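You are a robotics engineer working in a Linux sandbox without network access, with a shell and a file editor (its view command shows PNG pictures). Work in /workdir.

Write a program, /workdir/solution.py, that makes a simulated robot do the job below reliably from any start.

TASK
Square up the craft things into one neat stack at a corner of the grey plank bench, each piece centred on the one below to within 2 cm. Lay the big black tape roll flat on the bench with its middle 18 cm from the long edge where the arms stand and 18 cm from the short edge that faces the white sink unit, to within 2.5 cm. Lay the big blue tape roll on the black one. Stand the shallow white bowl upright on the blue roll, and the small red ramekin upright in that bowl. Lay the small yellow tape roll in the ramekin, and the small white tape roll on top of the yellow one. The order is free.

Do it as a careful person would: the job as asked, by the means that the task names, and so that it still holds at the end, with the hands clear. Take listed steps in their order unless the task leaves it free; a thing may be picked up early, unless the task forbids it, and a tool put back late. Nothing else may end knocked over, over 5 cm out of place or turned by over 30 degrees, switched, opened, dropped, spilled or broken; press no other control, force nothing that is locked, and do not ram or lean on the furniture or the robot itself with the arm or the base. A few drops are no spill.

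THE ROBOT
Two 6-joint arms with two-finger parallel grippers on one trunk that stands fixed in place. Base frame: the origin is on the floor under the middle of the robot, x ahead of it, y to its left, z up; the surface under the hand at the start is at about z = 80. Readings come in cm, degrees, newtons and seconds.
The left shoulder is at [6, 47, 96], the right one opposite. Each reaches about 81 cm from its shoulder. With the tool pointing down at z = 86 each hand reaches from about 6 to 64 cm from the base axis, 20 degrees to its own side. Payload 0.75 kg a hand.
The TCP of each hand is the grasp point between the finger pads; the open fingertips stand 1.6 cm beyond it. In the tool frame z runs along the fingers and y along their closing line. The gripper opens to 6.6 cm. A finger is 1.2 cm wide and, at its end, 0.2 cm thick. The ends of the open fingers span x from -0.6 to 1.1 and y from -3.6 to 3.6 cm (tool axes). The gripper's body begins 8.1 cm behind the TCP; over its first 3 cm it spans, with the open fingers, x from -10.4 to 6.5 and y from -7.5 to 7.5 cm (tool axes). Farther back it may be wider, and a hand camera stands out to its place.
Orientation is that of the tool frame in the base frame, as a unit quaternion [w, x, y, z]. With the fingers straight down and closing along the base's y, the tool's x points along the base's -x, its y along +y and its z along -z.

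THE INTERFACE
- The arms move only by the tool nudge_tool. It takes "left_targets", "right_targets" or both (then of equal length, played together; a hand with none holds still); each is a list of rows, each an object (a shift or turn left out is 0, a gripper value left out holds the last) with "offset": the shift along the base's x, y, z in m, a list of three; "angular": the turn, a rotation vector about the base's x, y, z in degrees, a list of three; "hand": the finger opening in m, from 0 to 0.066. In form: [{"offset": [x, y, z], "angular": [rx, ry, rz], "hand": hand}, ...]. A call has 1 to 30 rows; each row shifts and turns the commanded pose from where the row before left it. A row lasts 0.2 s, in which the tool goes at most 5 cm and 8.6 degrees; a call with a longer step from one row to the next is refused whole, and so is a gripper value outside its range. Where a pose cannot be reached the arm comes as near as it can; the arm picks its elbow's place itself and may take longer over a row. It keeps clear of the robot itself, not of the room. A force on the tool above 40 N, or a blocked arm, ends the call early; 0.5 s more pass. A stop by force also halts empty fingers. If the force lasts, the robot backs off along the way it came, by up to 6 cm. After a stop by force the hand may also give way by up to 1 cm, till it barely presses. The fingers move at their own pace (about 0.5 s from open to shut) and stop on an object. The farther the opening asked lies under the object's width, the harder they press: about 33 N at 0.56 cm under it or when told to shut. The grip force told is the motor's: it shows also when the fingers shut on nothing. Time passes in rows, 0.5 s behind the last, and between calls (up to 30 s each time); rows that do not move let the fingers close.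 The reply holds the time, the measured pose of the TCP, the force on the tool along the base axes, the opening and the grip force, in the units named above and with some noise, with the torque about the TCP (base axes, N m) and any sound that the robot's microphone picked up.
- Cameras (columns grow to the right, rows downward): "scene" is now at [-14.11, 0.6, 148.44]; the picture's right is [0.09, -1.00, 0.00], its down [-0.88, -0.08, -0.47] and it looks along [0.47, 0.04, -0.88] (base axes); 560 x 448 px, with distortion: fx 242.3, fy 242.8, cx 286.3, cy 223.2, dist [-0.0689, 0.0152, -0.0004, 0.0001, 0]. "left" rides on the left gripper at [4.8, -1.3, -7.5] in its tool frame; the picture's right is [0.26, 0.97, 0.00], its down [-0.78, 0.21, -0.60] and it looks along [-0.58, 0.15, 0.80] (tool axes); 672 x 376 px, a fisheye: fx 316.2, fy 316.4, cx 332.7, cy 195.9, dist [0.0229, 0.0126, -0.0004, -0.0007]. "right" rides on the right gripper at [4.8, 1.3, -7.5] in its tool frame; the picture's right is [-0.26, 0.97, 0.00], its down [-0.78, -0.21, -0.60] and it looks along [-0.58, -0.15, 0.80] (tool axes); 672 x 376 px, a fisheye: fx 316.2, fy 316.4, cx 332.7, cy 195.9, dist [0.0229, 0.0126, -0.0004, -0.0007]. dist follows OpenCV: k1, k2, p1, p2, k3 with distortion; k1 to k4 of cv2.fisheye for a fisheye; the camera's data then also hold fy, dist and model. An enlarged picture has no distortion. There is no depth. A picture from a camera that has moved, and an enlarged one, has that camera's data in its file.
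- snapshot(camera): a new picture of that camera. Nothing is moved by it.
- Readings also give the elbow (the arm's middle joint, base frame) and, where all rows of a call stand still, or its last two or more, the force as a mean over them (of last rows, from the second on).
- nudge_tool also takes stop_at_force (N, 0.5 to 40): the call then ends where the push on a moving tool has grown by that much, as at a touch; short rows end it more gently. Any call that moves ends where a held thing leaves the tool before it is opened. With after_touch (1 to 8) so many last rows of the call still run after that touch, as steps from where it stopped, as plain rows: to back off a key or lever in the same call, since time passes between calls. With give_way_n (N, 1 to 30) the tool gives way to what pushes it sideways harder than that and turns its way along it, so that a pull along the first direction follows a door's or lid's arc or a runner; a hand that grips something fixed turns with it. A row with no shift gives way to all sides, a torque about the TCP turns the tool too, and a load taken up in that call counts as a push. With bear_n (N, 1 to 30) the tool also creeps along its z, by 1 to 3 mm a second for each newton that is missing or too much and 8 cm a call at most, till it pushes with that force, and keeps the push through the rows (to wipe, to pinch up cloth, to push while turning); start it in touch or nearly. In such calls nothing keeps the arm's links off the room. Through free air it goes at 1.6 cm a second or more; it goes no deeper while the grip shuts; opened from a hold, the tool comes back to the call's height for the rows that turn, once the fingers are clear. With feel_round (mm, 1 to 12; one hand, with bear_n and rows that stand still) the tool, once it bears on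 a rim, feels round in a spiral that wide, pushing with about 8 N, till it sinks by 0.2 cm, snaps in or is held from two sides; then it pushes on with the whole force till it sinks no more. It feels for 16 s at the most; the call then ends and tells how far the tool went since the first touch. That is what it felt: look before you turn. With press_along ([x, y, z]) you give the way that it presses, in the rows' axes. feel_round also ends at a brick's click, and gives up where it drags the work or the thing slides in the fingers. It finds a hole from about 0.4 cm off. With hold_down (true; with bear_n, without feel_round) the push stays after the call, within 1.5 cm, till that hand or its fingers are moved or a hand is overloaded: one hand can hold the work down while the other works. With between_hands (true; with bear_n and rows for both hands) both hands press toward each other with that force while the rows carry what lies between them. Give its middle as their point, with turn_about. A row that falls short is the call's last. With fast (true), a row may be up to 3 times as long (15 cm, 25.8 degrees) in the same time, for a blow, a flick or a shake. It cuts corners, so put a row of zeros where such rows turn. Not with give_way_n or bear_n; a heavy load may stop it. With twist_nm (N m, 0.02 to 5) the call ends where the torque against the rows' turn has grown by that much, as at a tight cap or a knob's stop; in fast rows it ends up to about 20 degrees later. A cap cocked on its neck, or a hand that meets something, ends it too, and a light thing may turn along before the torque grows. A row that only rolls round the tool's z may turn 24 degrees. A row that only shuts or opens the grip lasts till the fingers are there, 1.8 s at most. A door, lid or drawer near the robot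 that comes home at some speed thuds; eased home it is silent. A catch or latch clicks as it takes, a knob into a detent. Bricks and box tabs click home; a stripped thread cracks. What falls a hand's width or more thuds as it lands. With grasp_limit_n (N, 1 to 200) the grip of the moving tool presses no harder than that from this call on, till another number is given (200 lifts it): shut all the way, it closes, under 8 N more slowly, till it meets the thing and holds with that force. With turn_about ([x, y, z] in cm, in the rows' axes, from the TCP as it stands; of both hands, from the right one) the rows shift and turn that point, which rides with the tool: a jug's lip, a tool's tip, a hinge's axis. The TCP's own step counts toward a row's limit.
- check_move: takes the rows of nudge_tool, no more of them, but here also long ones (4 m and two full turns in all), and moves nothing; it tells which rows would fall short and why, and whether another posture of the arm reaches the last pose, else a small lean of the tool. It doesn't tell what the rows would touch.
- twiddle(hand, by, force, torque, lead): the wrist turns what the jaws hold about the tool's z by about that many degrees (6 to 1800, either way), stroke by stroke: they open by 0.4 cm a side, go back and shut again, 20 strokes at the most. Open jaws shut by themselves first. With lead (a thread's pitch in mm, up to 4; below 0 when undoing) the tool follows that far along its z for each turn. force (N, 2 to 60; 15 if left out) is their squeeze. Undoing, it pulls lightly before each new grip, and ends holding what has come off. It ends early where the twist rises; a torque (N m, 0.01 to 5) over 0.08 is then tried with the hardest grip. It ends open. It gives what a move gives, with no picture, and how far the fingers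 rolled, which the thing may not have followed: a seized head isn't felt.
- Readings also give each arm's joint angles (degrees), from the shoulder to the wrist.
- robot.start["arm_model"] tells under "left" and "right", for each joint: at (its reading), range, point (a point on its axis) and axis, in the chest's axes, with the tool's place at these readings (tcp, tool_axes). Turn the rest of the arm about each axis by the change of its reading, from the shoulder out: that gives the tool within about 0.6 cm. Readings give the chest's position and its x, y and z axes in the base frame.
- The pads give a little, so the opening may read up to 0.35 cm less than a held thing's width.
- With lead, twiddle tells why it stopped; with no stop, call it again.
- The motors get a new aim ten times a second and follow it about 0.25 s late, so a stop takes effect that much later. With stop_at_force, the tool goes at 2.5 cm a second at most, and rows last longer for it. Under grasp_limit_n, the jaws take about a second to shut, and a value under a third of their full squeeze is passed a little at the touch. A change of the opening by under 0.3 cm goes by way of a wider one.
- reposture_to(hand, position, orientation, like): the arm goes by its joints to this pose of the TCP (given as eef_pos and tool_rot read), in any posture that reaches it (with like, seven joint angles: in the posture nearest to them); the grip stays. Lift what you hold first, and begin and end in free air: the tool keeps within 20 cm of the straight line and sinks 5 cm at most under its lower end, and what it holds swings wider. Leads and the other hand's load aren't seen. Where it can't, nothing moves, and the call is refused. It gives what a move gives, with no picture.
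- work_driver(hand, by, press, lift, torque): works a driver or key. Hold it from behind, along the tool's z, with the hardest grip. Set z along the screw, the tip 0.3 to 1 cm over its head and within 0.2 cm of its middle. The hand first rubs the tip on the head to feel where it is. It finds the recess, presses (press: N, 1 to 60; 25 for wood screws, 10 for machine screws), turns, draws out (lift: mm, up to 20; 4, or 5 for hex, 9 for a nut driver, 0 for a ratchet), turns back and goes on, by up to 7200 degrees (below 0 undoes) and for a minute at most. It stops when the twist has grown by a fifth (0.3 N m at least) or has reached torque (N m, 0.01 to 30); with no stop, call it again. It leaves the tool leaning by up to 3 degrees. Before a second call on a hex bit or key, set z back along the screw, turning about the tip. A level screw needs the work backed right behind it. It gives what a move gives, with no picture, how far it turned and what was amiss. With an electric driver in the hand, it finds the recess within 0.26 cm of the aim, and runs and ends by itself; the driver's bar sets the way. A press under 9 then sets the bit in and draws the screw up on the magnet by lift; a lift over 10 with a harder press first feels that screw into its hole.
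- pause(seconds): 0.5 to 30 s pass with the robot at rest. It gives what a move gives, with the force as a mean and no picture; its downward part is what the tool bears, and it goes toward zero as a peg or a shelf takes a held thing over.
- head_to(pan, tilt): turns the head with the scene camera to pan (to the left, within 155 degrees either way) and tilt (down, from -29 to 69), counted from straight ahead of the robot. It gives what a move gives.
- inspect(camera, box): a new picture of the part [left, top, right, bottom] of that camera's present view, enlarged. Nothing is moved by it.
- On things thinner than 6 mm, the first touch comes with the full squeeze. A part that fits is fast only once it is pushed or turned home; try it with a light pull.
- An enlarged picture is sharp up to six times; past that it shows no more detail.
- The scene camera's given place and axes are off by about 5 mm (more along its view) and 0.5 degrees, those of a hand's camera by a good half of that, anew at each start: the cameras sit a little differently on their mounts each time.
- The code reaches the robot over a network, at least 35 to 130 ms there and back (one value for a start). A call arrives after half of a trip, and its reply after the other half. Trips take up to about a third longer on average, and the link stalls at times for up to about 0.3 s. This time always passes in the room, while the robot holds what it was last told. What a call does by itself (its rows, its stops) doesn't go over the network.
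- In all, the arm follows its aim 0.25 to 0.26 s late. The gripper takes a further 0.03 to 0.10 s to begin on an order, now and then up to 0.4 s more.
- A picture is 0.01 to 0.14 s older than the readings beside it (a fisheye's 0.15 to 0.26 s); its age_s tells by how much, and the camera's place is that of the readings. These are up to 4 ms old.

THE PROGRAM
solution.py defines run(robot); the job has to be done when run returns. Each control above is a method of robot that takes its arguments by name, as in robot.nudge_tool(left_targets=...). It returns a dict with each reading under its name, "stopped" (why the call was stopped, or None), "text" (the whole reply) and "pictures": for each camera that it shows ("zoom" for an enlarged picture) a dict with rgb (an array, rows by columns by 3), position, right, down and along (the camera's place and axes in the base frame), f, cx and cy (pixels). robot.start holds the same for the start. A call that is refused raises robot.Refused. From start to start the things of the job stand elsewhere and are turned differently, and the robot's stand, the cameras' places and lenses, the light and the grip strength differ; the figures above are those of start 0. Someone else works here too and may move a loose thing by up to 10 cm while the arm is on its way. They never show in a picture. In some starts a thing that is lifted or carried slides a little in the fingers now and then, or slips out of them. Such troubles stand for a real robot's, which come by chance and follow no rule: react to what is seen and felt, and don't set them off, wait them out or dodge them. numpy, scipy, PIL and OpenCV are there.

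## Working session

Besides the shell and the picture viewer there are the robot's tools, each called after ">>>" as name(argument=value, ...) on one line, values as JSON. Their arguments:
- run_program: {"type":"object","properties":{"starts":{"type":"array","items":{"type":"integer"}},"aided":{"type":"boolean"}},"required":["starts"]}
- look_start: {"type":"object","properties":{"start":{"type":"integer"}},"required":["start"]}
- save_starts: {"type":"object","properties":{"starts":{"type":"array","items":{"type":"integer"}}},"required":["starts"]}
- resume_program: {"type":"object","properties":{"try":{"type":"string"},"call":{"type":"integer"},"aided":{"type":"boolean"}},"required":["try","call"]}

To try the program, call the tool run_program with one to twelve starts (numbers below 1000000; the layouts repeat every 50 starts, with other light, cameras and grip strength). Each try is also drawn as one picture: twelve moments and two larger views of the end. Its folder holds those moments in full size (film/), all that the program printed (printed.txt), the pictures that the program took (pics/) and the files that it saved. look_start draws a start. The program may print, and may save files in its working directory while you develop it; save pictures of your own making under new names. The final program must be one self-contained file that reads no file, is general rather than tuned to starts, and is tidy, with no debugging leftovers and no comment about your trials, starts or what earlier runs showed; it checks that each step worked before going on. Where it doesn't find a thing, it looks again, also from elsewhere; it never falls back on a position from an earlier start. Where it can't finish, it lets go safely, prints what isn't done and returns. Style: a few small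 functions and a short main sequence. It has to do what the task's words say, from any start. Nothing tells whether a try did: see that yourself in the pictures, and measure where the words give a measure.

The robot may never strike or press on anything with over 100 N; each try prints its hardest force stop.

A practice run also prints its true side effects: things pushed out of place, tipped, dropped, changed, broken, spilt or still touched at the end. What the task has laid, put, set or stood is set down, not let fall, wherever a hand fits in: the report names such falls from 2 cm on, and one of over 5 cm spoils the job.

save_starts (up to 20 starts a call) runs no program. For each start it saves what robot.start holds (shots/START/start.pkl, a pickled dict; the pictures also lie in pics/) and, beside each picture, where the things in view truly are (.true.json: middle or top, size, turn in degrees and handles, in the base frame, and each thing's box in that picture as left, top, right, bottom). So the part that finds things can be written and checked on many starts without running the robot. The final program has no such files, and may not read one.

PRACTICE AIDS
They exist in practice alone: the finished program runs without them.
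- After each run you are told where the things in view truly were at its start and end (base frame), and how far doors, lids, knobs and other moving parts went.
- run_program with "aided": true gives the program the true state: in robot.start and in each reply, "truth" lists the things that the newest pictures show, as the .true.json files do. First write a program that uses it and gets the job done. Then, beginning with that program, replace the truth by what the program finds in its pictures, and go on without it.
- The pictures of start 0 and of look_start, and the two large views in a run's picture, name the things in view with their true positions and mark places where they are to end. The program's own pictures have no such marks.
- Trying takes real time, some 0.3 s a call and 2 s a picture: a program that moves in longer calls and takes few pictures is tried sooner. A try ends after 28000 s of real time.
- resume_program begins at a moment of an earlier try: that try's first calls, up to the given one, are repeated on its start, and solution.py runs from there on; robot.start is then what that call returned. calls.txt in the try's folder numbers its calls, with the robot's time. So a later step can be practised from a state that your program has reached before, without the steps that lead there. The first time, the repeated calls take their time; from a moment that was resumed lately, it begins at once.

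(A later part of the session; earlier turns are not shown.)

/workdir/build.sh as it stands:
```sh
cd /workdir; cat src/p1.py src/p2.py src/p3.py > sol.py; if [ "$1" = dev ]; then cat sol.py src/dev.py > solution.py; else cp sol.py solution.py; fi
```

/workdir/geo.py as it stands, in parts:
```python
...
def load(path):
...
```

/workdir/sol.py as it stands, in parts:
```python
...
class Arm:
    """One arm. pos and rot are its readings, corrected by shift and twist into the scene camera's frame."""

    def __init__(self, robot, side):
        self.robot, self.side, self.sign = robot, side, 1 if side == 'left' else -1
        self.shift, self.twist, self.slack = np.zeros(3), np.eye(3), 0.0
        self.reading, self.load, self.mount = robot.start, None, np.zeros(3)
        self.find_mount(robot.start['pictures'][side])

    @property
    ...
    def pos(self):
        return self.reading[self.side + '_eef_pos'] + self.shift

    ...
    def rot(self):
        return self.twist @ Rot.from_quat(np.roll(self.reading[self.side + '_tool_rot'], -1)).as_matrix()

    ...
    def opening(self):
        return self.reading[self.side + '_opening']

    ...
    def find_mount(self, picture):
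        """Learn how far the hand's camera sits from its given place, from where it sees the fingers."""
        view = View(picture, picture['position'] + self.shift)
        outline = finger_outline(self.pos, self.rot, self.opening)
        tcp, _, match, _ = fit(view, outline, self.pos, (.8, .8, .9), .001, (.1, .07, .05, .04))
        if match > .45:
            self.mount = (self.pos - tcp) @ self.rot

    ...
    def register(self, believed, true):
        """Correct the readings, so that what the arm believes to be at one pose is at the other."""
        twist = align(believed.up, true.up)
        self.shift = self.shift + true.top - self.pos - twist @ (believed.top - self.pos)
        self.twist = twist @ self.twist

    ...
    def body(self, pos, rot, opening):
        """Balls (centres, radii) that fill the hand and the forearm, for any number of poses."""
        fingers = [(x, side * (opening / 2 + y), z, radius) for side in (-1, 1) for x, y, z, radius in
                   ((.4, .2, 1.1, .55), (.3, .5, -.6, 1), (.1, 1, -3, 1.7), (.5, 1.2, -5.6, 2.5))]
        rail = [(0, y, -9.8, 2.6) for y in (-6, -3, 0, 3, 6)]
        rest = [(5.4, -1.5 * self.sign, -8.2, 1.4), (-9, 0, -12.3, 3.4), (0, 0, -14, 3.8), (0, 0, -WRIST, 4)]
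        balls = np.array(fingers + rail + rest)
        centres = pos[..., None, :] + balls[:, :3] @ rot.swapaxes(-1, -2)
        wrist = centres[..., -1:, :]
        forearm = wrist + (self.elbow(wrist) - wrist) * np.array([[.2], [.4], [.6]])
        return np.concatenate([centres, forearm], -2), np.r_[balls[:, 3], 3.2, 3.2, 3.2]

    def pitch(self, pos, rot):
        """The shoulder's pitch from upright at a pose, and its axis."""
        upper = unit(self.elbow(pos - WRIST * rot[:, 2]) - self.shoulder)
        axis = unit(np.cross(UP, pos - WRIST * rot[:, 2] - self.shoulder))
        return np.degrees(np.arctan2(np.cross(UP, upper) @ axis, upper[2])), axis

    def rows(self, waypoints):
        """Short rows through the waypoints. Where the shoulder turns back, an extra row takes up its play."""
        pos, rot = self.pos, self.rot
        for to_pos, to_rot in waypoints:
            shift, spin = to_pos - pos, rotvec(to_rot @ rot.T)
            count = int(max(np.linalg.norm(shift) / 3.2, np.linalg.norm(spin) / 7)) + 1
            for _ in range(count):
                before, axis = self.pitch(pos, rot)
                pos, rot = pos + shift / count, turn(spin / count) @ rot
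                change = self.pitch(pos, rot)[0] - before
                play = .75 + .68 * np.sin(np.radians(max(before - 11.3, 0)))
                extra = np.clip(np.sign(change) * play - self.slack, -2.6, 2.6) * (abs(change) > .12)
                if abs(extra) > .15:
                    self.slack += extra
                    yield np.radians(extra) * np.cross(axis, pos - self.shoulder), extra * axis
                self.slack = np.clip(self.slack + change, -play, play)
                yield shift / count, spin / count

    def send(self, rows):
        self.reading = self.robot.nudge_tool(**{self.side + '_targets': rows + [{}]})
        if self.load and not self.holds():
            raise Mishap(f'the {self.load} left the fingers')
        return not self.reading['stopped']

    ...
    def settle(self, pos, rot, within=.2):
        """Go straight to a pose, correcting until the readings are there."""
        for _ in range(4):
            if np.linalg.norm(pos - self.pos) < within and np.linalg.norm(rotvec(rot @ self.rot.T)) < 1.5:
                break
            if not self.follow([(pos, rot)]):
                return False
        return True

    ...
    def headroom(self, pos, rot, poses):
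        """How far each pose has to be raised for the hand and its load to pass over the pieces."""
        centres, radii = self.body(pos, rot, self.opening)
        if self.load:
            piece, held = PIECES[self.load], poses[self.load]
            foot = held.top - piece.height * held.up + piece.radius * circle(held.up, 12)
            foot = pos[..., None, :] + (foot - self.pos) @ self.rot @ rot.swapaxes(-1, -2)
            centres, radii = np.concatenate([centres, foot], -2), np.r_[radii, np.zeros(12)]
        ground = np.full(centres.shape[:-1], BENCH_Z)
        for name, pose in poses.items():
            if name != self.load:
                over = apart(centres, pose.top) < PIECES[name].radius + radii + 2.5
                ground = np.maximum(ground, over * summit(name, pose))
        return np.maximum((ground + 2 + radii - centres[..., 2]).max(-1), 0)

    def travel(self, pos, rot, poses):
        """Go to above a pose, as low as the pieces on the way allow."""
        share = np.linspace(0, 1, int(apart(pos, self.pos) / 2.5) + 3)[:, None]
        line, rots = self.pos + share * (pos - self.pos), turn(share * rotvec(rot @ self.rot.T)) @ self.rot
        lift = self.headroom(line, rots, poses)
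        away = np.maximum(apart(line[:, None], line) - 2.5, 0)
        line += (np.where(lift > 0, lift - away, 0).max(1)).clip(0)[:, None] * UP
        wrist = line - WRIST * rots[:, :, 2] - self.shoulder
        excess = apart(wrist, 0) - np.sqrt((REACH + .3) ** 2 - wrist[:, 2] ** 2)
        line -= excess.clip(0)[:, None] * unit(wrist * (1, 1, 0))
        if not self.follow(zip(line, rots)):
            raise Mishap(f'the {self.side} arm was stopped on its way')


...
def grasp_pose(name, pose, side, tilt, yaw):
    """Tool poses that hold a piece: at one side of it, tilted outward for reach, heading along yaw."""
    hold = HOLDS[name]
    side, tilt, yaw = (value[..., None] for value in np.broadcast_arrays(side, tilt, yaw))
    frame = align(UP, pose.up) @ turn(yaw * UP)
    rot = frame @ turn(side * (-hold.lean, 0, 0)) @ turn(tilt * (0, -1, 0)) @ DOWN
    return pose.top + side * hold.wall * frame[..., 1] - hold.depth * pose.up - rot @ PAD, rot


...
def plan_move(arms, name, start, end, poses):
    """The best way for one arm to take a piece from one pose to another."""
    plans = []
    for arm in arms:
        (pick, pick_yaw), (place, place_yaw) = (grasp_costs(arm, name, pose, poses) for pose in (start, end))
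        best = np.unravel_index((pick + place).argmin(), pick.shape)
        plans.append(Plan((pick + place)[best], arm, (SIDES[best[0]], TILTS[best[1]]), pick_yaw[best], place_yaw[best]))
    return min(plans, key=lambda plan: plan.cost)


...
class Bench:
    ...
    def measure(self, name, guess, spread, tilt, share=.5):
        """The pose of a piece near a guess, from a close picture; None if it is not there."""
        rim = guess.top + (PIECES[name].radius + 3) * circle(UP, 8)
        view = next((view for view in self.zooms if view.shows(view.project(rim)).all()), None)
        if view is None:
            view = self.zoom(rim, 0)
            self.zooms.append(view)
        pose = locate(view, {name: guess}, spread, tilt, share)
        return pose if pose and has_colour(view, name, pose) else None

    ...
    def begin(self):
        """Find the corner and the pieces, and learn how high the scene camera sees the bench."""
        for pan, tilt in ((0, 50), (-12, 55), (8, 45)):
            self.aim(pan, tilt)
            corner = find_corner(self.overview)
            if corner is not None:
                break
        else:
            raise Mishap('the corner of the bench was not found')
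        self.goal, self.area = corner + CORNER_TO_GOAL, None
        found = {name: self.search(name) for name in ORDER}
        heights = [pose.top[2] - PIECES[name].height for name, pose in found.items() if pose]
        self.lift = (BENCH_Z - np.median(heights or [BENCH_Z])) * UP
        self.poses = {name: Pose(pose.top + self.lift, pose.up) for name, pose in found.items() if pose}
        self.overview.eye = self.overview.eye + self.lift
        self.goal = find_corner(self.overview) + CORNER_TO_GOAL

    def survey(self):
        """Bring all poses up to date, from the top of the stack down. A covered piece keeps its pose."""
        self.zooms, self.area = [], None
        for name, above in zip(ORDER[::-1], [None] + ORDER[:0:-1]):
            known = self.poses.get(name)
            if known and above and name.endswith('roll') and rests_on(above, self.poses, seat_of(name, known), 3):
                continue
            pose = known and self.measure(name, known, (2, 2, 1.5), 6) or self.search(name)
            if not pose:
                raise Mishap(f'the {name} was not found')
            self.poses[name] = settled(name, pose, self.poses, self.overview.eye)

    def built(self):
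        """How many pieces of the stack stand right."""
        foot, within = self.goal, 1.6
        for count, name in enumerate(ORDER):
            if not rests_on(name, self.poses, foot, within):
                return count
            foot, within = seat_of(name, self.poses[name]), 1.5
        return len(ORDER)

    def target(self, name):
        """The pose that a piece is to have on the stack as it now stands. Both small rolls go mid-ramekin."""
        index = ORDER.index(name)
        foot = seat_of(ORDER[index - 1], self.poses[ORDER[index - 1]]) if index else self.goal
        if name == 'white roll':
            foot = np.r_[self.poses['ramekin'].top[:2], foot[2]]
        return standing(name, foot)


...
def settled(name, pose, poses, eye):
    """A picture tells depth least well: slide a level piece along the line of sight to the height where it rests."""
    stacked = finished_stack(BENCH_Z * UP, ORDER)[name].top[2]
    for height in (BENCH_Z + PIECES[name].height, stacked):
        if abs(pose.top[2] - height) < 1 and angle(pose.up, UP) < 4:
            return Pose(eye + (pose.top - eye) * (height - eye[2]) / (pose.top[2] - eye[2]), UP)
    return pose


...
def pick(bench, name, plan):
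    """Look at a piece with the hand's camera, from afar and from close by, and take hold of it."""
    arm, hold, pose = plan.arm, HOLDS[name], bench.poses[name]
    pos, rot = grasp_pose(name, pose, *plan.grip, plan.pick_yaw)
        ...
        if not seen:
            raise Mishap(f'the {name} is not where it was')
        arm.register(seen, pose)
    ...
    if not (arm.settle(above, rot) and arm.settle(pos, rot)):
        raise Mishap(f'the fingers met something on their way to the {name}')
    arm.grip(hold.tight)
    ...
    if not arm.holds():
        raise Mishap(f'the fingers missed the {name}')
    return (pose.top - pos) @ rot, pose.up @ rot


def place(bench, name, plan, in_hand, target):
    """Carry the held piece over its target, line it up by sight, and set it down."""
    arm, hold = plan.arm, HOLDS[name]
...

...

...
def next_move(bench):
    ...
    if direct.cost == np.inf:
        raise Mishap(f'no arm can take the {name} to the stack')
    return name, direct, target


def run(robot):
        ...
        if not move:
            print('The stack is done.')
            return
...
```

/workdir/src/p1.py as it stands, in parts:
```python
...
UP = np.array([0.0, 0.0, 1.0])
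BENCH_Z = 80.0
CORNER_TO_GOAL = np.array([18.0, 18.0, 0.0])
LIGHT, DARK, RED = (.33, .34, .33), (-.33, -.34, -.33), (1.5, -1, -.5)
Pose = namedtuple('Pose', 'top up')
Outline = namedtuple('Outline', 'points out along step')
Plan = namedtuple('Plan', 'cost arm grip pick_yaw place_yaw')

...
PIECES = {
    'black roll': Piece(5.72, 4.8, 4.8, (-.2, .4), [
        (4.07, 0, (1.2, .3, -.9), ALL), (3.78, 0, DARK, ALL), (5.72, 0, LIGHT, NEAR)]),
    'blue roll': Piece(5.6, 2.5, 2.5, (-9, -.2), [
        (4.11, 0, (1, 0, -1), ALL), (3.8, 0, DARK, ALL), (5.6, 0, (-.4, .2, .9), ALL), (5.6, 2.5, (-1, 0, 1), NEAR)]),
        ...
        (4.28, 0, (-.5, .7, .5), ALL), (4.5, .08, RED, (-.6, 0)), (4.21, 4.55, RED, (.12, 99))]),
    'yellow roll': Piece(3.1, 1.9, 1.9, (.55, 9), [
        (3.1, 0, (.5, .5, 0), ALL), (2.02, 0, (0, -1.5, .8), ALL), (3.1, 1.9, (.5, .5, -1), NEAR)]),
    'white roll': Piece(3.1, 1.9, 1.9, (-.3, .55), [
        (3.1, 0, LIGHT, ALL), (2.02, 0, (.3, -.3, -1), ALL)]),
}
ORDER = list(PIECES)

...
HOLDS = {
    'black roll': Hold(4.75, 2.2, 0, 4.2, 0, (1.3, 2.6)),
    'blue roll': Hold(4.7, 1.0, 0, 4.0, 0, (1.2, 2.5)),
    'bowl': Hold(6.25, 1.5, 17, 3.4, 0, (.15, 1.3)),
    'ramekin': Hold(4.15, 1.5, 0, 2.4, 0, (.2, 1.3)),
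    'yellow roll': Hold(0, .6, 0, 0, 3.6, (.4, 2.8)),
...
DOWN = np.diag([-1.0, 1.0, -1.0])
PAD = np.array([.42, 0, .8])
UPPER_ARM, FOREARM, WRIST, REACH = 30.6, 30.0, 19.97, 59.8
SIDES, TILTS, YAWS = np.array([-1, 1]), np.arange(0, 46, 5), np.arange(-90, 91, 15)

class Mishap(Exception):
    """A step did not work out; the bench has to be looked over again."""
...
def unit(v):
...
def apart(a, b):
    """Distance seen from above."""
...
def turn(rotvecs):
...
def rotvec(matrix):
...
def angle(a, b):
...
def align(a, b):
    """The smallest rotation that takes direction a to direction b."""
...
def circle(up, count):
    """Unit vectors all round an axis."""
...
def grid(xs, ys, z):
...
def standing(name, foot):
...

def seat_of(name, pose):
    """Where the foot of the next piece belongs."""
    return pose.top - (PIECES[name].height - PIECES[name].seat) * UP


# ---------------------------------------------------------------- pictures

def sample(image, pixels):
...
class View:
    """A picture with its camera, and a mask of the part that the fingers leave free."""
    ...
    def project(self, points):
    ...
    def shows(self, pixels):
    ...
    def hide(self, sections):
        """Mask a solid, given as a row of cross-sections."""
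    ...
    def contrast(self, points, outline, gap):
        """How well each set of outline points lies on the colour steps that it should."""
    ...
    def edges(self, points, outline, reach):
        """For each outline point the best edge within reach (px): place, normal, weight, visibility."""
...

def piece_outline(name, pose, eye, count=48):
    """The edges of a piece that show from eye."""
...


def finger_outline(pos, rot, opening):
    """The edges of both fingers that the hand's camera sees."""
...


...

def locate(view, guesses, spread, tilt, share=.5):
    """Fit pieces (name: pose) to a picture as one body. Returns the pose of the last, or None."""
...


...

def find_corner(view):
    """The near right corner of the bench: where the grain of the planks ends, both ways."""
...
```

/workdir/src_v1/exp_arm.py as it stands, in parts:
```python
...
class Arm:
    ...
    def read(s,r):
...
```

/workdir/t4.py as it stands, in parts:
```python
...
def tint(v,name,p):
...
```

View /workdir/m.png

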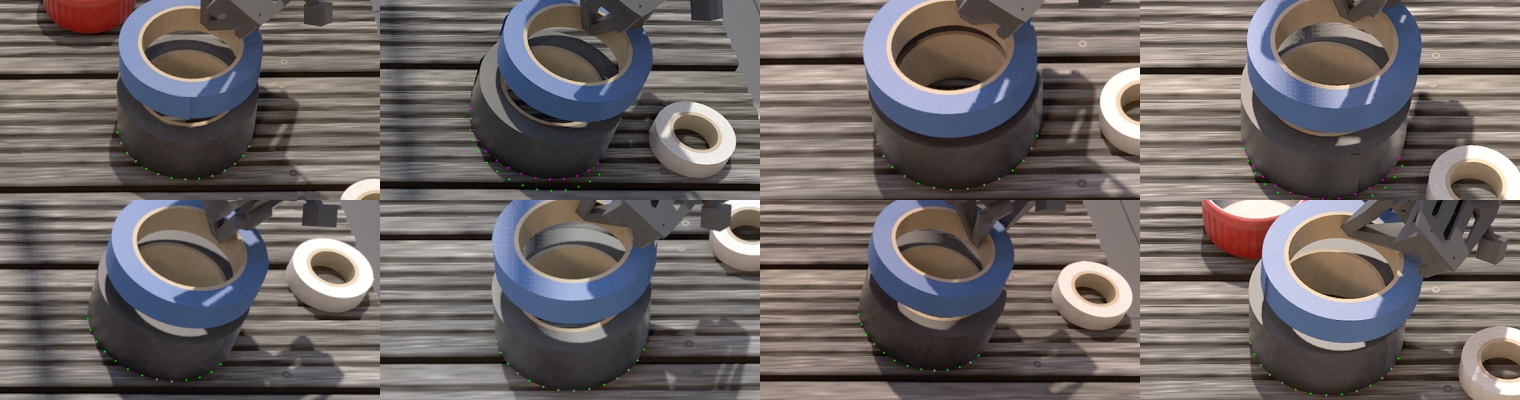

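```bash
cd /workdir && python3 - <<'E'
p=open('src/p1.py').read()
a=p.index("Plan = namedtuple"); b=p.index("ORDER = list")
p=p[:a]+'''Move = namedtuple('Move', 'cost name arm grip origin pick_yaw target place_yaw')

# seat: how far over its foot the next piece rests. tint: range of log(green / blue).
# edges, the foot last: radius, depth under the top, colour inside minus outside, and where the edge shows,
# as a range of how far that side faces the camera (outward over upward part of the line of sight).
Piece = namedtuple('Piece', 'radius height seat tint edges')
ALL, NEAR = (-99, 99), (.08, 99)
PIECES = {
    'black roll': Piece(5.72, 4.8, 4.8, (-.24, .28), [
        (4.07, 0, (1.2, .3, -.9), ALL), (3.78, 0, DARK, ALL), (5.72, 0, LIGHT, NEAR), (5.72, 4.8, DARK, NEAR)]),
    'blue roll': Piece(5.6, 2.5, 2.5, (-9, -.24), [
        (4.11, 0, (1, 0, -1), ALL), (3.8, 0, DARK, ALL), (5.6, 0, (-.4, .2, .9), ALL), (5.6, 2.5, (-1, 0, 1), NEAR)]),
    'bowl': Piece(6.95, 4.3, 0.5, (-.24, .6), [
        (6.97, .07, LIGHT, ALL), (5.44, 3.85, LIGHT, (.5, 99))]),
    'ramekin': Piece(4.42, 4.6, 0.8, (-.24, 9), [
        (4.28, 0, (-.5, .7, .5), ALL), (4.5, .08, RED, (-.6, 0)), (4.21, 4.55, RED, NEAR)]),
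    'yellow roll': Piece(3.1, 1.9, 1.9, (.28, 9), [
        (3.1, 0, (.5, .5, 0), ALL), (2.02, 0, (0, -1.5, .8), ALL), (3.1, 1.9, (.5, .5, -1), NEAR)]),
    'white roll': Piece(3.1, 1.9, 1.9, (-.24, .28), [
        (3.1, 0, LIGHT, ALL), (2.02, 0, (.3, -.3, -1), ALL)]),
}
'''+p[b:]
p=p.replace("SIDES, TILTS, YAWS = np.array([-1, 1]), np.arange(0, 46, 5), np.arange(-90, 91, 15)","SIDES, TILTS, YAWS = np.array([-1, 1]), np.arange(0, 56, 5), np.arange(-90, 91, 15)")
p=p.replace('''def seat_of(name, pose):''','''def foot_of(name, pose):
    return pose.top - PIECES[name].height * pose.up


def seat_of(name, pose):''')
p=p.replace('''    return pose.top - (PIECES[name].height - PIECES[name].seat) * UP
''','''    return foot_of(name, pose) + PIECES[name].seat * pose.up


def rims(name, pose, margin=0.0):
    """The top and bottom circles of a cylinder round a piece."""
    ring = (PIECES[name].radius + margin) * circle(pose.up, 16)
    return np.array([pose.top + ring, foot_of(name, pose) + ring])


def summit(name, pose):
    """The height of a piece's highest point."""
    return pose.top[2] + PIECES[name].radius * np.hypot(*pose.up[:2])


def finished_stack(goal):
    poses, foot = {}, goal
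    for name in ORDER:
        poses[name] = standing(name, foot)
        foot = seat_of(name, poses[name])
    return poses
''')
a=p.index("def piece_outline"); b=p.index("def finger_outline")
p=p[:a]+'''def piece_outline(name, pose, eye, count=48, covered=False):
    """The edges of a piece that show from eye; of a covered piece, only its foot."""
    out, rows = circle(pose.up, 2 * count if covered else count), []
    for radius, depth, step, (low, high) in PIECES[name].edges[-1 if covered else 0:]:
        points = pose.top + radius * out - depth * pose.up
        facing = ((eye - points) * out).sum(1) / np.maximum((eye - points) @ pose.up, 1)
        ring = np.stack([points, out, np.cross(pose.up, out), np.tile(step, (len(out), 1))])
        rows.append(ring[:, (low < facing) & (facing < high)])
    return Outline(*np.hstack(rows))


'''+p[b:]
a=p.index("def locate"); b=p.index("def find_corner")
p=p[:a]+'''def locate(view, guesses, spread, tilt, share=.5, covered=False):
    """Fit pieces (name: pose) to a picture as one body. Returns the pose of the last, or None."""
    outlines = [piece_outline(name, pose, view.eye, covered=covered) for name, pose in guesses.items()]
    guess = list(guesses.values())[-1]
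    top, rotation, match, seen = fit(view, Outline(*np.hstack(outlines)), guess.top, spread, tilt)
    return Pose(top, rotation @ guess.up) if match > max(.2, share * seen) else None


def has_colour(view, name, pose):
    """Whether the top or the near side, whichever is more colourful, has the piece's tint."""
    piece, out = PIECES[name], circle(pose.up, 36)
    near = out[np.argsort(out @ (view.eye - pose.top))[-12:]]
    tints = [np.median(sample(view.log, view.project(pose.top + points)) @ (0, 1, -1))
             for points in ((piece.radius - .55) * out, piece.radius * near - .7 * pose.up)]
    return piece.tint[0] < max(tints, key=abs) < piece.tint[1]


def candidates(view, name, tops):
    """The few places among tops where the piece's outline fits the picture best."""
    middle = tops.mean(0)
    outline = piece_outline(name, Pose(middle, UP), view.eye, 20)
    score = np.hstack([view.contrast(part[:, None] - middle + outline.points, outline, .25)
                       for part in np.array_split(tops, 20)]) / len(outline.points)
    for _ in range(4):
        if score.max() > .15:
            best = tops[score.argmax()]
            score[apart(tops, best) < 4] = -1
            yield Pose(best, UP)


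'''+p[b:]
open('src/p1.py','w').write(p)
E
cat > src/p2.py <<'E'

# ---------------------------------------------------------------- arms

class Arm:
    """One arm. pos and rot are its readings, corrected by shift and twist into the scene camera's frame."""

    def __init__(self, robot, side):
        self.robot, self.side, self.sign = robot, side, 1 if side == 'left' else -1
        self.reading, self.shift, self.twist, self.slack = robot.start, np.zeros(3), np.eye(3), 0.0
        self.load, self.in_hand, self.parked = None, None, False
        self.setbacks = {name: np.zeros((len(SIDES), len(TILTS))) for name in ORDER}
        self.mount = self.find_mount(robot.start['pictures'][side])

    @property
    def shoulder(self):
        return np.array([6, 47 * self.sign, 96]) + self.shift

    @property
    def pos(self):
        return self.reading[self.side + '_eef_pos'] + self.shift

    @property
    def rot(self):
        return self.twist @ Rot.from_quat(np.roll(self.reading[self.side + '_tool_rot'], -1)).as_matrix()

    @property
    def opening(self):
        return self.reading[self.side + '_opening']

    @property
    def held(self):
        return Pose(self.pos + self.rot @ self.in_hand.top, self.rot @ self.in_hand.up)

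    def holds(self, name):
        return HOLDS[name].held[0] < self.opening < HOLDS[name].held[1]

    def find_mount(self, picture):
        """How far the hand's camera sits from its given place, told by where it sees the fingers."""
        view = View(picture, np.array(picture['position']))
        outline = finger_outline(self.pos, self.rot, self.opening)
        tcp, _, match, _ = fit(view, outline, self.pos, (.8, .8, .9), .01, (.1, .07, .05, .04))
        return (self.pos - tcp) @ self.rot * (match > .45)

    def view(self):
        """A picture from the hand's camera, with the fingers and their load masked."""
        picture = self.robot.snapshot(camera=self.side)['pictures'][self.side]
        lever = self.twist @ (picture['position'] + self.shift - self.pos)
        view = View(picture, self.pos + lever + self.rot @ self.mount, self.twist)
        finger = np.array([[(x, y + self.opening / 2, z) for x in xs for y in (-.2, thick)] for z, xs, thick in
                           ((1.75, (-.25, 1.1), .35), (-3, (-1.9, 2), 2.4), (-5.6, (-2.6, 3.3), 2.6))])
        for mirror in (1, -1):
            view.hide(self.pos + finger * (1, mirror, 1) @ self.rot.T)
        if self.load:
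            view.hide(rims(self.load, self.held))
        return view

    def register(self, believed, true):
        """Correct the readings, so that what the arm believes to be at one pose is at the other."""
        twist = align(believed.up, true.up)
        self.shift = self.shift + true.top - self.pos - twist @ (believed.top - self.pos)
        self.twist = twist @ self.twist

    def elbow(self, wrist):
        line = wrist - self.shoulder
        span = np.linalg.norm(line, axis=-1, keepdims=True)
        run = (span ** 2 + UPPER_ARM ** 2 - FOREARM ** 2) / (2 * span)
        rise = np.sqrt(np.maximum(UPPER_ARM ** 2 - run ** 2, 0))
        return self.shoulder + run * unit(line) + rise * unit(np.cross(line, np.cross(UP, line)))

    def body(self, pos, rot, opening):
        """Balls (centres, radii) that fill the hand and the forearm, for any number of poses."""
        fingers = [(x, side * (opening / 2 + y), z, radius) for side in (-1, 1) for x, y, z, radius in
                   ((.4, .2, 1.1, .55), (.3, .5, -.6, 1), (.1, 1, -3, 1.7), (.5, 1.2, -5.6, 2.5))]
        rail = [(0, y, -9.8, 2.6) for y in (-6, -3, 0, 3, 6)]
        rest = [(5.4, -1.5 * self.sign, -8.2, 1.4), (-9, 0, -12.3, 3.4), (0, 0, -14, 3.8), (0, 0, -WRIST, 4)]
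        balls = np.array(fingers + rail + rest)
        centres = pos[..., None, :] + balls[:, :3] @ rot.swapaxes(-1, -2)
        wrist = centres[..., -1:, :]
        forearm = wrist + (self.elbow(wrist) - wrist) * np.array([[.2], [.4], [.6]])
        return np.concatenate([centres, forearm], -2), np.r_[balls[:, 3], 3.2, 3.2, 3.2]

    def pitch(self, pos, rot):
        """The shoulder's pitch from upright at a pose, and its axis."""
        wrist = pos - WRIST * rot[:, 2]
        upper, axis = unit(self.elbow(wrist) - self.shoulder), unit(np.cross(UP, wrist - self.shoulder))
        return np.degrees(np.arctan2(np.cross(UP, upper) @ axis, upper[2])), axis

    def rows(self, waypoints, pace):
        """Short rows through the waypoints. Where the shoulder turns back, an extra row takes up its play."""
        pos, rot = self.pos, self.rot
        for to_pos, to_rot in waypoints:
            shift, spin = to_pos - pos, rotvec(to_rot @ rot.T)
            count = int(max(np.linalg.norm(shift) / pace, np.linalg.norm(spin) / 7)) + 1
            for _ in range(count):
                before, axis = self.pitch(pos, rot)
                pos, rot = pos + shift / count, turn(spin / count) @ rot
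                change = self.pitch(pos, rot)[0] - before
                play = .75 + .68 * np.sin(np.radians(max(before - 11.3, 0)))
                extra = np.clip(np.sign(change) * play - self.slack, -2.6, 2.6) * (abs(change) * count > .12)
                if abs(extra) > .15:
                    self.slack += extra
                    yield np.radians(extra) * np.cross(axis, pos - self.shoulder), extra * axis
                self.slack = np.clip(self.slack + change, -play, play)
                yield shift / count, spin / count

    def send(self, rows, **limits):
        self.reading, self.parked = self.robot.nudge_tool(**{self.side + '_targets': rows + [{}]}, **limits), False
        if self.load and not self.holds(self.load):
            name, self.load = self.load, None
            raise Mishap(f'the {name} slipped out of the fingers')
        return not self.reading['stopped']

    def follow(self, waypoints, pace=3.2, **limits):
        """Move through (pos, rot) waypoints, at pace cm a row. Returns False if something stopped the arm."""
        rows = [{'offset': list(shift / 100), 'angular': list(spin)} for shift, spin in self.rows(waypoints, pace)]
        return all(self.send(rows[k:k + 29], **limits) for k in range(0, len(rows), 29))

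    def settle(self, pos, rot, within=.2, pace=3.2):
        """Go straight to a pose, correcting until the readings are there."""
        for _ in range(4):
            if np.linalg.norm(pos - self.pos) < within and np.linalg.norm(rotvec(rot @ self.rot.T)) < 1.5:
                return
            self.follow([(pos, rot)], pace)
        if np.linalg.norm(pos - self.pos) > 1.2:
            raise Mishap(f'the {self.side} hand did not get to where it was sent')

    def descend(self, pos, rot):
        """Go slowly down to a pose. Returns False, without pushing on, if something is in the way."""
        return self.follow([(pos, rot)], 1) and self.pos[2] < pos[2] + .9

    def grip(self, opening):
        self.send([{'hand': opening / 100}, {}])

    def release(self):
        name, self.load = self.load, None
        self.grip(HOLDS[name].loose)

    def headroom(self, pos, rot, poses):
        """How far each pose has to be raised for the hand and its load to pass over the pieces."""
        centres, radii = self.body(pos, rot, self.opening)
        if self.load:
            foot = pos[..., None, :] + rims(self.load, self.in_hand)[1] @ rot.swapaxes(-1, -2)
            centres, radii = np.concatenate([centres, foot], -2), np.r_[radii, np.zeros(foot.shape[-2])]
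        ground = np.full(centres.shape[:-1], BENCH_Z)
        for name, pose in poses.items():
            if name != self.load:
                over = apart(centres, pose.top) < PIECES[name].radius + radii + 2.5
                ground = np.maximum(ground, over * summit(name, pose))
        return np.maximum((ground + 2 + radii - centres[..., 2]).max(-1), 0)

    def rise(self, poses):
        """Go straight up, until the hand and its load are clear of the pieces."""
        self.follow([(self.pos + (self.headroom(self.pos, self.rot, poses) + .7) * UP, self.rot)])

    def travel(self, pos, rot, poses):
        """Go to above a pose, as low as the pieces on the way allow; higher after each stop."""
        for extra in (0, 1.5, 3):
            share = np.linspace(0, 1, int(apart(pos, self.pos) / 2.5) + 3)[:, None]
            line, rots = self.pos + share * (pos - self.pos), turn(share * rotvec(rot @ self.rot.T)) @ self.rot
            lift = self.headroom(line, rots, poses)
            away = np.maximum(apart(line[:, None], line) - 2.5, 0)
            line += (np.where(lift > 0, lift - away, 0).max(1).clip(0)[:, None] + extra) * UP
            wrist = line - WRIST * rots[:, :, 2] - self.shoulder
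            excess = apart(wrist, 0) - np.sqrt((REACH + .3) ** 2 - wrist[:, 2] ** 2)
            line -= excess.clip(0)[:, None] * unit(wrist * (1, 1, 0))
            if self.follow(zip(line, rots)):
                return
        raise Mishap(f'the {self.side} arm was stopped on its way')


# ---------------------------------------------------------------- planning

def bearing(arm, point):
    return np.degrees(np.arctan2(*(point - arm.shoulder)[1::-1]))


def grasp_pose(name, pose, side, tilt, yaw):
    """Tool poses that hold a piece: at one side of it, tilted outward for reach, heading along yaw."""
    hold = HOLDS[name]
    side, tilt, yaw = (value[..., None] for value in np.broadcast_arrays(side, tilt, yaw))
    frame = align(UP, pose.up) @ turn(yaw * UP)
    rot = frame @ turn(side * (-hold.lean, 0, 0)) @ turn(tilt * (0, -1, 0)) @ DOWN
    return pose.top + side * hold.wall * frame[..., 1] - hold.depth * pose.up - rot @ PAD, rot


def grasp_costs(arm, name, pose, poses):
    """For each side and tilt, the cost of holding the piece at a pose with the best heading, and that heading."""
    yaws = bearing(arm, pose.top) + YAWS
    pos, rot = grasp_pose(name, pose, SIDES[:, None, None], TILTS[:, None], yaws)
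    wrist = pos - WRIST * rot[..., 2]
    span = np.maximum(*(np.linalg.norm(wrist + lift * UP - arm.shoulder, axis=-1) for lift in (0, 6)))
    bend = angle(unit(wrist - arm.elbow(wrist)), rot[..., 2])
    centres, radii = arm.body(pos, rot, HOLDS[name].loose)
    room = (centres[..., 2] - radii - BENCH_Z)[..., radii > 1].min(-1) + 1
    for other, place in poses.items():
        if other != name and apart(place.top, pose.top) > 4:
            outside = np.stack([apart(centres, place.top) - PIECES[other].radius,
                                centres[..., 2] - summit(other, place)]).clip(0)
            room = np.minimum(room, (np.hypot(*outside) - radii).min(-1))
    hidden = 1 - unit((pos - pose.top)[..., :2]) @ unit(pose.top[:2] + (13, 0))
    cost = ((span - 55).clip(0) ** 2 / 6 + (3 - room).clip(0) ** 2 + (YAWS / 60) ** 2
            + ((TILTS[:, None] / 25) ** 2 + .7 * hidden if HOLDS[name].wall else (TILTS[:, None] / 9) ** 2))
    cost[(span > REACH) | (room < .7) | (bend < 15) | (bend > 118)] = np.inf
    return cost.min(-1), yaws[cost.argmin(-1)]


def plan_move(arms, name, origin, target, poses):
    """The best way for one arm to take a piece from one pose to another."""
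    moves = []
    for arm in arms:
        (pick, pick_yaw), (place, place_yaw) = (grasp_costs(arm, name, pose, poses) for pose in (origin, target))
        cost = pick + place + arm.setbacks[name]
        best = np.unravel_index(cost.argmin(), cost.shape)
        grip = SIDES[best[0]], TILTS[best[1]]
        moves.append(Move(cost[best], name, arm, grip, origin, pick_yaw[best], target, place_yaw[best]))
    return min(moves, key=lambda move: move.cost)


def plan_stopover(arms, name, poses, goal):
    """The move to the free spot from which a piece best goes on to the stack, with the cost of both legs."""
    radius, moves = PIECES[name].radius, []
    others = {other: pose for other, pose in poses.items() if other != name}
    later = {**poses, **dict(list(finished_stack(goal).items())[:ORDER.index(name) + 1])}
    steps = np.arange(radius + 4, 47, 3.5)
    for foot in grid(steps, steps, 0).reshape(-1, 3) + goal - CORNER_TO_GOAL:
        free = all(apart(foot, pose.top) > radius + PIECES[other].radius + 2.5 for other, pose in others.items())
        behind = foot[0] > goal[0] and abs(foot[1] - goal[1] * (foot[0] + 13) / (goal[0] + 13)) < radius + 8
        if free and radius + 11 < apart(foot, goal) < 33 and not behind:
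            first = plan_move(arms, name, poses[name], standing(name, foot), poses)
            second = plan_move(arms, name, first.target, later[name], later)
            moves.append(first._replace(cost=first.cost + second.cost + apart(foot, poses[name].top) / 30))
    return min(moves, key=lambda move: move.cost, default=Move(np.inf, *[None] * 7))


def in_the_way(arms, other, name, target, poses):
    """Whether a later piece lies on the next one or near its target, or would be hard to grasp afterwards."""
    pose, touching = poses[other], PIECES[other].radius + PIECES[name].radius
    covers = apart(pose.top, poses[name].top) < touching - .5 and foot_of(other, pose)[2] > foot_of(name, poses[name])[2]
    now, then = (min(grasp_costs(arm, other, pose, state)[0].min() for arm in arms)
                 for state in (poses, {**poses, name: target}))
    return covers or apart(pose.top, target.top) < touching + 2 or then > now + 2.5


def next_move(bench):
    """Take the next piece to the stack; first clear its way, or bring it within reach of the better arm."""
    poses, arms, (name, *later) = bench.poses, bench.arms, ORDER[bench.built():]
    if name not in poses:
        raise Mishap(f'the {name} was not found')
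    target = bench.target(name)
    for other in sorted(set(later) & set(poses), key=lambda other: (-foot_of(other, poses[other])[2], other)):
        if in_the_way(arms, other, name, target, poses):
            move = plan_stopover(arms, other, poses, bench.goal)
            if move.cost < np.inf:
                return move
    move = plan_move(arms, name, poses[name], target, poses)
    if move.cost > 10:
        detour = plan_stopover(arms, name, poses, bench.goal)
        move = detour if detour.cost + 5 < move.cost else move
    if move.cost == np.inf:
        raise Mishap(f'no arm can take the {name} to the stack')
    return move
E
cat > src/p3.py <<'E'


# ---------------------------------------------------------------- the bench

class Bench:
    """The goal and the pose of each piece, as the scene camera sees them."""

    def __init__(self, robot, arms):
        self.robot, self.arms = robot, arms
        self.poses, self.offsets, self.zooms, self.lift = {}, [], [], np.zeros(3)
        self.goal = self.overview = None

    def picture(self, reply, camera):
        return View(reply['pictures'][camera], reply['pictures'][camera]['position'] + self.lift)

    def zoom(self, points):
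        """An enlarged picture that holds the points; one taken since anything last moved will do."""
        pixels, size = self.overview.project(points).reshape(-1, 2), np.array(self.overview.free.shape[::-1])
        half = size * np.clip((np.ptp(pixels, axis=0) / 2 / size).max() + .005, 1 / 12, .5)
        for width, view in self.zooms:
            if width < 1.3 * half[0] and view.shows(view.project(points)).all():
                return view
        middle = np.clip((pixels.min(0) + pixels.max(0)) / 2, half, size - half)
        box = [int(edge) for edge in np.r_[middle - half, middle + half]]
        self.zooms.append((half[0], self.picture(self.robot.inspect(camera='scene', box=box), 'zoom')))
        return self.zooms[-1][1]

    def measure(self, name, guess, spread, tilt, share=.5, covered=False, view=None):
        """The pose of a piece near a guess, from a close picture; None if it is not there."""
        view = view or self.zoom(rims(name, guess, 2))
        pose = locate(view, {name: guess}, spread, tilt, share, covered)
        return pose if pose and (covered or has_colour(view, name, pose)) else None

    def search(self, name, view=None):
        """Look for a piece all over this end of the bench: lying on it or at its height in the stack, level or not."""
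        area = self.goal - CORNER_TO_GOAL + grid(np.arange(-2, 66, .4), np.arange(-2, 76, .4), 0).reshape(-1, 3)
        wide = view or self.zoom(np.array([area - 5 * UP, area + 12 * UP])[:, ::7])
        for spread, tilt in (((1.5, 1.5, 2), 5), ((3, 3, 3), 30)):
            for height in sorted({PIECES[name].height, finished_stack(0 * UP)[name].top[2]}):
                for guess in candidates(wide, name, area + height * UP):
                    pose = self.measure(name, guess, spread, tilt, .55, view=view)
                    if pose:
                        return settled(name, pose, wide.eye)
        return None

    def search_by_hand(self, name):
        """Look for a piece with the hands' cameras, behind the stack and where it was last seen."""
        for spot in [self.goal + (14, 0, 0)] + [pose.top for pose in [self.poses.get(name)] if pose]:
            for arm in self.arms:
                rot = turn(bearing(arm, spot) * UP) @ turn((0, -25, 0)) @ DOWN
                arm.travel(spot - rot @ (-2, 0, 20), rot, self.poses)
                pose = self.search(name, arm.view())
                park(self, arm)
                if pose:
                    return pose
        return None

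    def find_goal(self):
        """Find the corner of the bench, at the height at which the scene camera sees the pieces stand."""
        for pan, tilt in ((0, 50), (-12, 55), (8, 45)):
            self.robot.head_to(pan=pan, tilt=tilt)
            self.overview, self.zooms = self.picture(self.robot.snapshot(camera='scene'), 'scene'), []
            corner = find_corner(self.overview)
            if corner is not None:
                self.goal = corner + CORNER_TO_GOAL
                break
        else:
            raise Mishap('the corner of the bench was not found')
        found = {name: self.search(name) for name in ORDER}
        found = [(name, self.measure(name, pose, (1, 1, 2), 3)) for name, pose in found.items() if pose]
        self.lift = (BENCH_Z - np.median([foot_of(name, pose)[2] for name, pose in found if pose] or [BENCH_Z])) * UP
        for view in [self.overview] + [view for _, view in self.zooms]:
            view.eye = view.eye + self.lift
        self.goal = self.goal + self.lift[2] * (corner - self.overview.eye) / (self.overview.eye - corner)[2] + self.lift

    def find(self, name, above):
        """Where a piece is now. A roll under the next piece shows only its foot, if anything."""
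        known, stacked = self.poses.get(name), finished_stack(self.goal)
        if name.endswith('roll') and above in self.poses and abs(self.poses[above].top - stacked[above].top)[2] < 1.2:
            if not known or apart(known.top, self.poses[above].top) > 3.5:
                known = Pose(np.r_[self.poses[above].top[:2], stacked[name].top[2]], UP)
            seen = name != 'yellow roll' and self.measure(name, known, (1.8, 1.8, .2), .5, covered=True)
            return Pose(seen.top, UP) if seen else known
        pose = known and self.measure(name, known, (2, 2, 1.5), 8)
        return settled(name, pose, self.overview.eye) if pose else self.search(name) or self.search_by_hand(name)

    def survey(self):
        """Bring all poses up to date, from the top of the stack down."""
        self.zooms = []
        if self.goal is None:
            self.find_goal()
        for name, above in zip(ORDER[::-1], [None] + ORDER[:0:-1]):
            self.poses[name] = self.find(name, above)
            self.poses = {name: pose for name, pose in self.poses.items() if pose}

    def built(self):
        """How many pieces of the stack stand right."""
        foot = self.goal
        for count, name in enumerate(ORDER):
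            pose = self.poses.get(name)
            if not pose or angle(pose.up, UP) > 7 or apart(foot_of(name, pose), foot) > 1.5:
                return count
            if abs(foot_of(name, pose)[2] - foot[2]) > 1:
                return count
            foot = seat_of(name, pose)
        return len(ORDER)

    def target(self, name):
        """The pose that a piece is to have on the stack as it now stands. Both small rolls go mid-ramekin."""
        index = ORDER.index(name)
        foot = seat_of(ORDER[index - 1], self.poses[ORDER[index - 1]]) if index else self.goal
        if name == 'white roll':
            foot = np.r_[self.poses['ramekin'].top[:2], foot[2]]
        return standing(name, foot)


def settled(name, pose, eye):
    """A picture tells depth least well: slide a level piece along the line of sight to the height where it rests."""
    for height in (BENCH_Z + PIECES[name].height, finished_stack(BENCH_Z * UP)[name].top[2]):
        if abs(pose.top[2] - height) < 1 and angle(pose.up, UP) < 4:
            return Pose(eye + (pose.top - eye) * (height - eye[2]) / (pose.top[2] - eye[2]), UP)
    return pose


# ---------------------------------------------------------------- handling

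def park(bench, arm):
    """Take the hand up and out of the scene camera's way; lower and let go first of what it still holds."""
    if arm.load:
        arm.follow([(arm.pos + (BENCH_Z - .3 - foot_of(arm.load, arm.held)[2]) * UP, arm.rot)], 1, stop_at_force=20)
        arm.release()
    if not arm.parked:
        arm.rise(bench.poses)
        arm.twist = np.eye(3)
        for each in bench.arms:
            each.shift = np.median(bench.offsets or [np.zeros(3)], axis=0)
        arm.travel(arm.shoulder + (15, 0, 15), DOWN, bench.poses)
        arm.parked = True


def pick(bench, move):
    """Look at a piece with the hand's camera, from afar and from close by, and take hold of it."""
    name, arm, pose, hold = move.name, move.arm, move.origin, HOLDS[move.name]
    pos, rot = grasp_pose(name, pose, *move.grip, move.pick_yaw)
    above = pos + (hold.depth + 2) * pose.up

    def look(spread):
        seen = locate(arm.view(), {name: pose}, spread, 5)
        if not seen:
            raise Mishap(f'the {name} is not where it was')
        arm.register(seen, pose)

    arm.grip(6.6)
    arm.travel(pose.top - rot @ (-1.5, -.4 * hold.wall * move.grip[0], 8), rot, bench.poses)
    look((3, 3, 1.5))
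    arm.travel(above + UP, rot, bench.poses)
    arm.settle(above, rot, .3)
    look((1, 1, .8))
    arm.grip(hold.loose)
    arm.settle(above, rot)
    if not arm.descend(pos, rot):
        raise Mishap(f'the fingers met something on their way to the {name}')
    arm.settle(pos, rot)
    arm.grip(hold.tight)
    if not arm.holds(name):
        raise Mishap(f'the fingers missed the {name}')
    arm.load, arm.in_hand = name, Pose((pose.top - pos) @ rot, pose.up @ rot)
    bench.offsets.append(arm.shift)


def line_up(bench, arm, under, spread):
    """Tie the arm to the scene again: by where its load is seen, or by where it sees the ramekin under its load."""
    if HOLDS[arm.load].wall:
        seen = (bench.measure(arm.load, arm.held, spread, 8, .45)
                or bench.measure(arm.load, arm.held, (3, 3, 3), 25, .45))
        if seen:
            arm.register(arm.held, seen)
    elif 'ramekin' in under:
        seen = locate(arm.view(), {name: under[name] for name in ('bowl', 'ramekin') if name in under}, spread, 2.5)
        if not seen:
            raise Mishap('the ramekin is not where it was')
        arm.register(seen, under['ramekin'])


def place(bench, move):
    """Carry the held piece over its target, line it up by sight, and set it down."""
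    name, arm, target = move.name, move.arm, move.target
    pos, rot = grasp_pose(name, target, *move.grip, move.place_yaw)
    under = {other: pose for other, pose in bench.poses.items() if other != name and apart(pose.top, target.top) < 4}
    rim = max([pose.top[2] for pose in under.values()] + [BENCH_Z]) - foot_of(name, target)[2]
    arm.rise(bench.poses)
    arm.travel(pos + (rim + 2.5) * UP, rot, bench.poses)
    for height, spread in ((rim + 2.2, (2.5, 2.5, 1.5)), (1 if HOLDS[name].wall else rim + .8, (1, 1, 1))):
        arm.settle(pos + max(height, arm.pos[2] - pos[2]) * UP, rot, .5)
        arm.settle(pos + height * UP, rot, .3)
        bench.zooms = []
        line_up(bench, arm, under, spread)
        if height > rim + 2:
            check_base(bench, under)
    arm.settle(pos + height * UP, rot)
    if height > 2:
        if not arm.descend(pos + UP, rot):
            raise Mishap(f'the {name} did not go into the ramekin')
        arm.settle(pos + UP, rot)
    arm.descend(pos - .15 * UP, rot)
    arm.release()


def check_base(bench, under):
    """Make sure by the foot of its upper big roll that the stack is still in its place."""
    for name in [name for name in ('blue roll', 'black roll') if name in under][:1]:
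        if not bench.measure(name, under[name], (.8, .8, .2), .5, .35, covered=True):
            raise Mishap(f'the {name} is not where it was')


def carry_out(bench, move):
    """Make a move. If it fails, the piece goes back where it was, and that grasp is less welcome from then on."""
    arm = move.arm
    try:
        pick(bench, move)
        place(bench, move)
        bench.poses[move.name] = move.target
    except Mishap as mishap:
        print(f'Trying again: {mishap}.')
        arm.setbacks[move.name] += np.outer(SIDES == move.grip[0], abs(TILTS - move.grip[1]) <= 5)
        if arm.load:
            place(bench, move._replace(target=move.origin, place_yaw=move.pick_yaw))
        else:
            arm.grip(HOLDS[move.name].loose)


def run(robot):
    bench = Bench(robot, [Arm(robot, 'left'), Arm(robot, 'right')])
    for moves_left in range(24, -1, -1):
        try:
            for arm in bench.arms:
                park(bench, arm)
            bench.survey()
            if bench.built() == len(ORDER) or not moves_left:
                break
            carry_out(bench, next_move(bench))
        except (Mishap, robot.Refused) as mishap:
            print(f'Trying again: {mishap}.')
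    missing = ORDER[bench.built():]
    print(f'Not in place: {", ".join(missing)}.' if missing else 'The stack is done.')
E
cat > src/dev.py <<'E'


# ---- practice logging
import pickle,traceback,time
np.set_printoptions(suppress=True,linewidth=200,precision=2)
LOG=[];TXT=[];MOT=[];STATE={'truth':None,'stage':'','t':0,'arm':None}
def say(*a): TXT.append('%4.0f '%STATE['t']+' '.join(str(x) for x in a))
class Spy:
    def __init__(s,robot): s.r=robot; s.start=robot.start; s.Refused=robot.Refused; s.n=0
    def __getattr__(s,k):
        f=getattr(s.r,k)
        def g(**kw):
            s.n+=1; r=f(**kw)
            if r.get('pictures'): STATE['truth']=r.get('truth'); [p.__setitem__('truth',r.get('truth')) for p in r['pictures'].values()]
            if r.get('t'): STATE['t']=r['t']
            if k=='nudge_tool':
                side='left' if 'left_targets' in kw else 'right'; rows=kw[side+'_targets']
                import sys; fr=sys._getframe(1); who=[]
                while fr and len(who)<7: who.append(fr.f_code.co_name); fr=fr.f_back
                who=[w for w in who if w in('settle','descend','travel','rise','grip','park')][:1]
                MOT.append(dict(n=s.n,t=r['t'],side=side,rows=rows,who=who and who[0],stage=STATE['stage'],goal=STATE.get('goal'),r={a:b for a,b in r.items() if a not in('pictures','truth')}))
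                say('      c%d'%s.n,who and who[0],len(rows),'cmd',sum(np.array(x.get('offset',(0,0,0))) for x in rows)*100.,'miss',(np.array(r[side+'_eef_pos'])-STATE['goal']) if who!=['grip'] else '','F',r[side+'_force'],'o',r[side+'_opening'])
            if r.get('stopped'): say('STOPPED',r['stopped']); print('STOPPED',STATE['stage'],'c%d'%s.n,str(r['stopped'])[17:70])
            if any(w in r.get('text','') for w in('sound','thud','heard')): say('SOUND',[l for l in r['text'].split('\n') if any(w in l for w in('sound','thud','heard'))])
            return r
        return g
_fit,_locate,_pick,_place,_next,_run,_survey,_follow,_park=fit,locate,pick,place,next_move,run,Bench.survey,Arm.follow,park
def fit(*a,**k):
    STATE['fit']=r=_fit(*a,**k); return r
def locate(view,guesses,spread,tilt,share=.5,covered=False):
    r=_locate(view,guesses,spread,tilt,share,covered); f=STATE['fit']; g=list(guesses.values())[-1]; arm=STATE['arm']
    LOG.append(dict(stage=STATE['stage'],cam=view.cam,eye=view.eye,axes=view.axes,free=np.packbits(view.free>.5),guesses={k:tuple(v) for k,v in guesses.items()},spread=spread,tilt=tilt,share=share,covered=covered,fit=f,ok=bool(r),t=STATE['t'],
        arm=arm and dict(pos=arm.pos,rot=arm.rot,side=arm.side,load=arm.load,held=arm.load and tuple(arm.held),shift=arm.shift,opening=arm.opening)))
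    say('   #%d'%(len(LOG)-1),STATE['stage'],'hand' if view.cam.get('model') else 'foot' if covered else 'zoom',list(guesses),'d',f[0]-g.top,'up',(f[1]@g.up)[:2],'q %.2f/%.2f'%f[2:],'' if r else 'FAIL')
    return r
def pick(b,m):
    STATE['stage']='pick'; STATE['arm']=m.arm; _pick(b,m); say('  picked, shift',m.arm.shift,'twist',rotvec(m.arm.twist),'opening',m.arm.opening)
def place(b,m):
    STATE['stage']='place'; _place(b,m); say('  placed, shift',m.arm.shift,'twist',rotvec(m.arm.twist),'miss',m.arm.pos-grasp_pose(m.name,m.target,*m.grip,m.place_yaw)[0])
def park(b,arm): STATE['stage']='park'; _park(b,arm); STATE['stage']='survey'
def next_move(b):
    say('built',b.built(),'goal',b.goal,' '.join(k[:3]+str(p.top.round(1))+('' if p.up[2]==1 else '~%.0f'%angle(p.up,UP)) for k,p in b.poses.items()))
    t=time.time(); m=_next(b)
    say('MOVE',m.name,m.arm.side,'cost %.1f'%m.cost,[int(x) for x in m.grip],'yaw %.0f %.0f'%(m.pick_yaw,m.place_yaw),'to',m.target.top,'%.1fs'%(time.time()-t)); STATE.setdefault('moves',[]).append(m.name[:3]+m.arm.side[0].upper()+str(m.grip[1])+('*' if apart(m.target.top,b.goal)>5 else ''))
    return m
def follow(s,waypoints,*a,**k):
    waypoints=list(waypoints); STATE['goal']=waypoints[-1][0]-s.shift; return _follow(s,waypoints,*a,**k)
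Arm.follow=follow
def survey(s): STATE['stage']='survey'; STATE['bench']=s; _survey(s)
Bench.survey=survey
_print=print
def print(*a): say('PRINT',*a); _print(*a)
def run(robot):
    spy=Spy(robot)
    try: _run(spy)
    except Exception: print(traceback.format_exc()[-500:])
    print(' '.join(STATE.get('moves',[])))
    b=STATE.get('bench'); b and say('END goal',b.goal,' '.join(k[:3]+str(p.top.round(1))+('' if p.up[2]==1 else '~%.0f'%angle(p.up,UP)) for k,p in b.poses.items()))
    open('log.txt','w').write('\n'.join(TXT)+'\n'); pickle.dump(LOG,open('log.pkl','wb')); pickle.dump(MOT,open('mot.pkl','wb'))
E
bash build.sh dev; python3 -c "import solution"; python3 -m pyflakes sol.py 2>&1 | head; awk 'length>120{print FILENAME": "FNR": "length}' sol.py
```

```text
python3.13: No module named pyflakes
sol.py: 548: 121
sol.py: 645: 121
```

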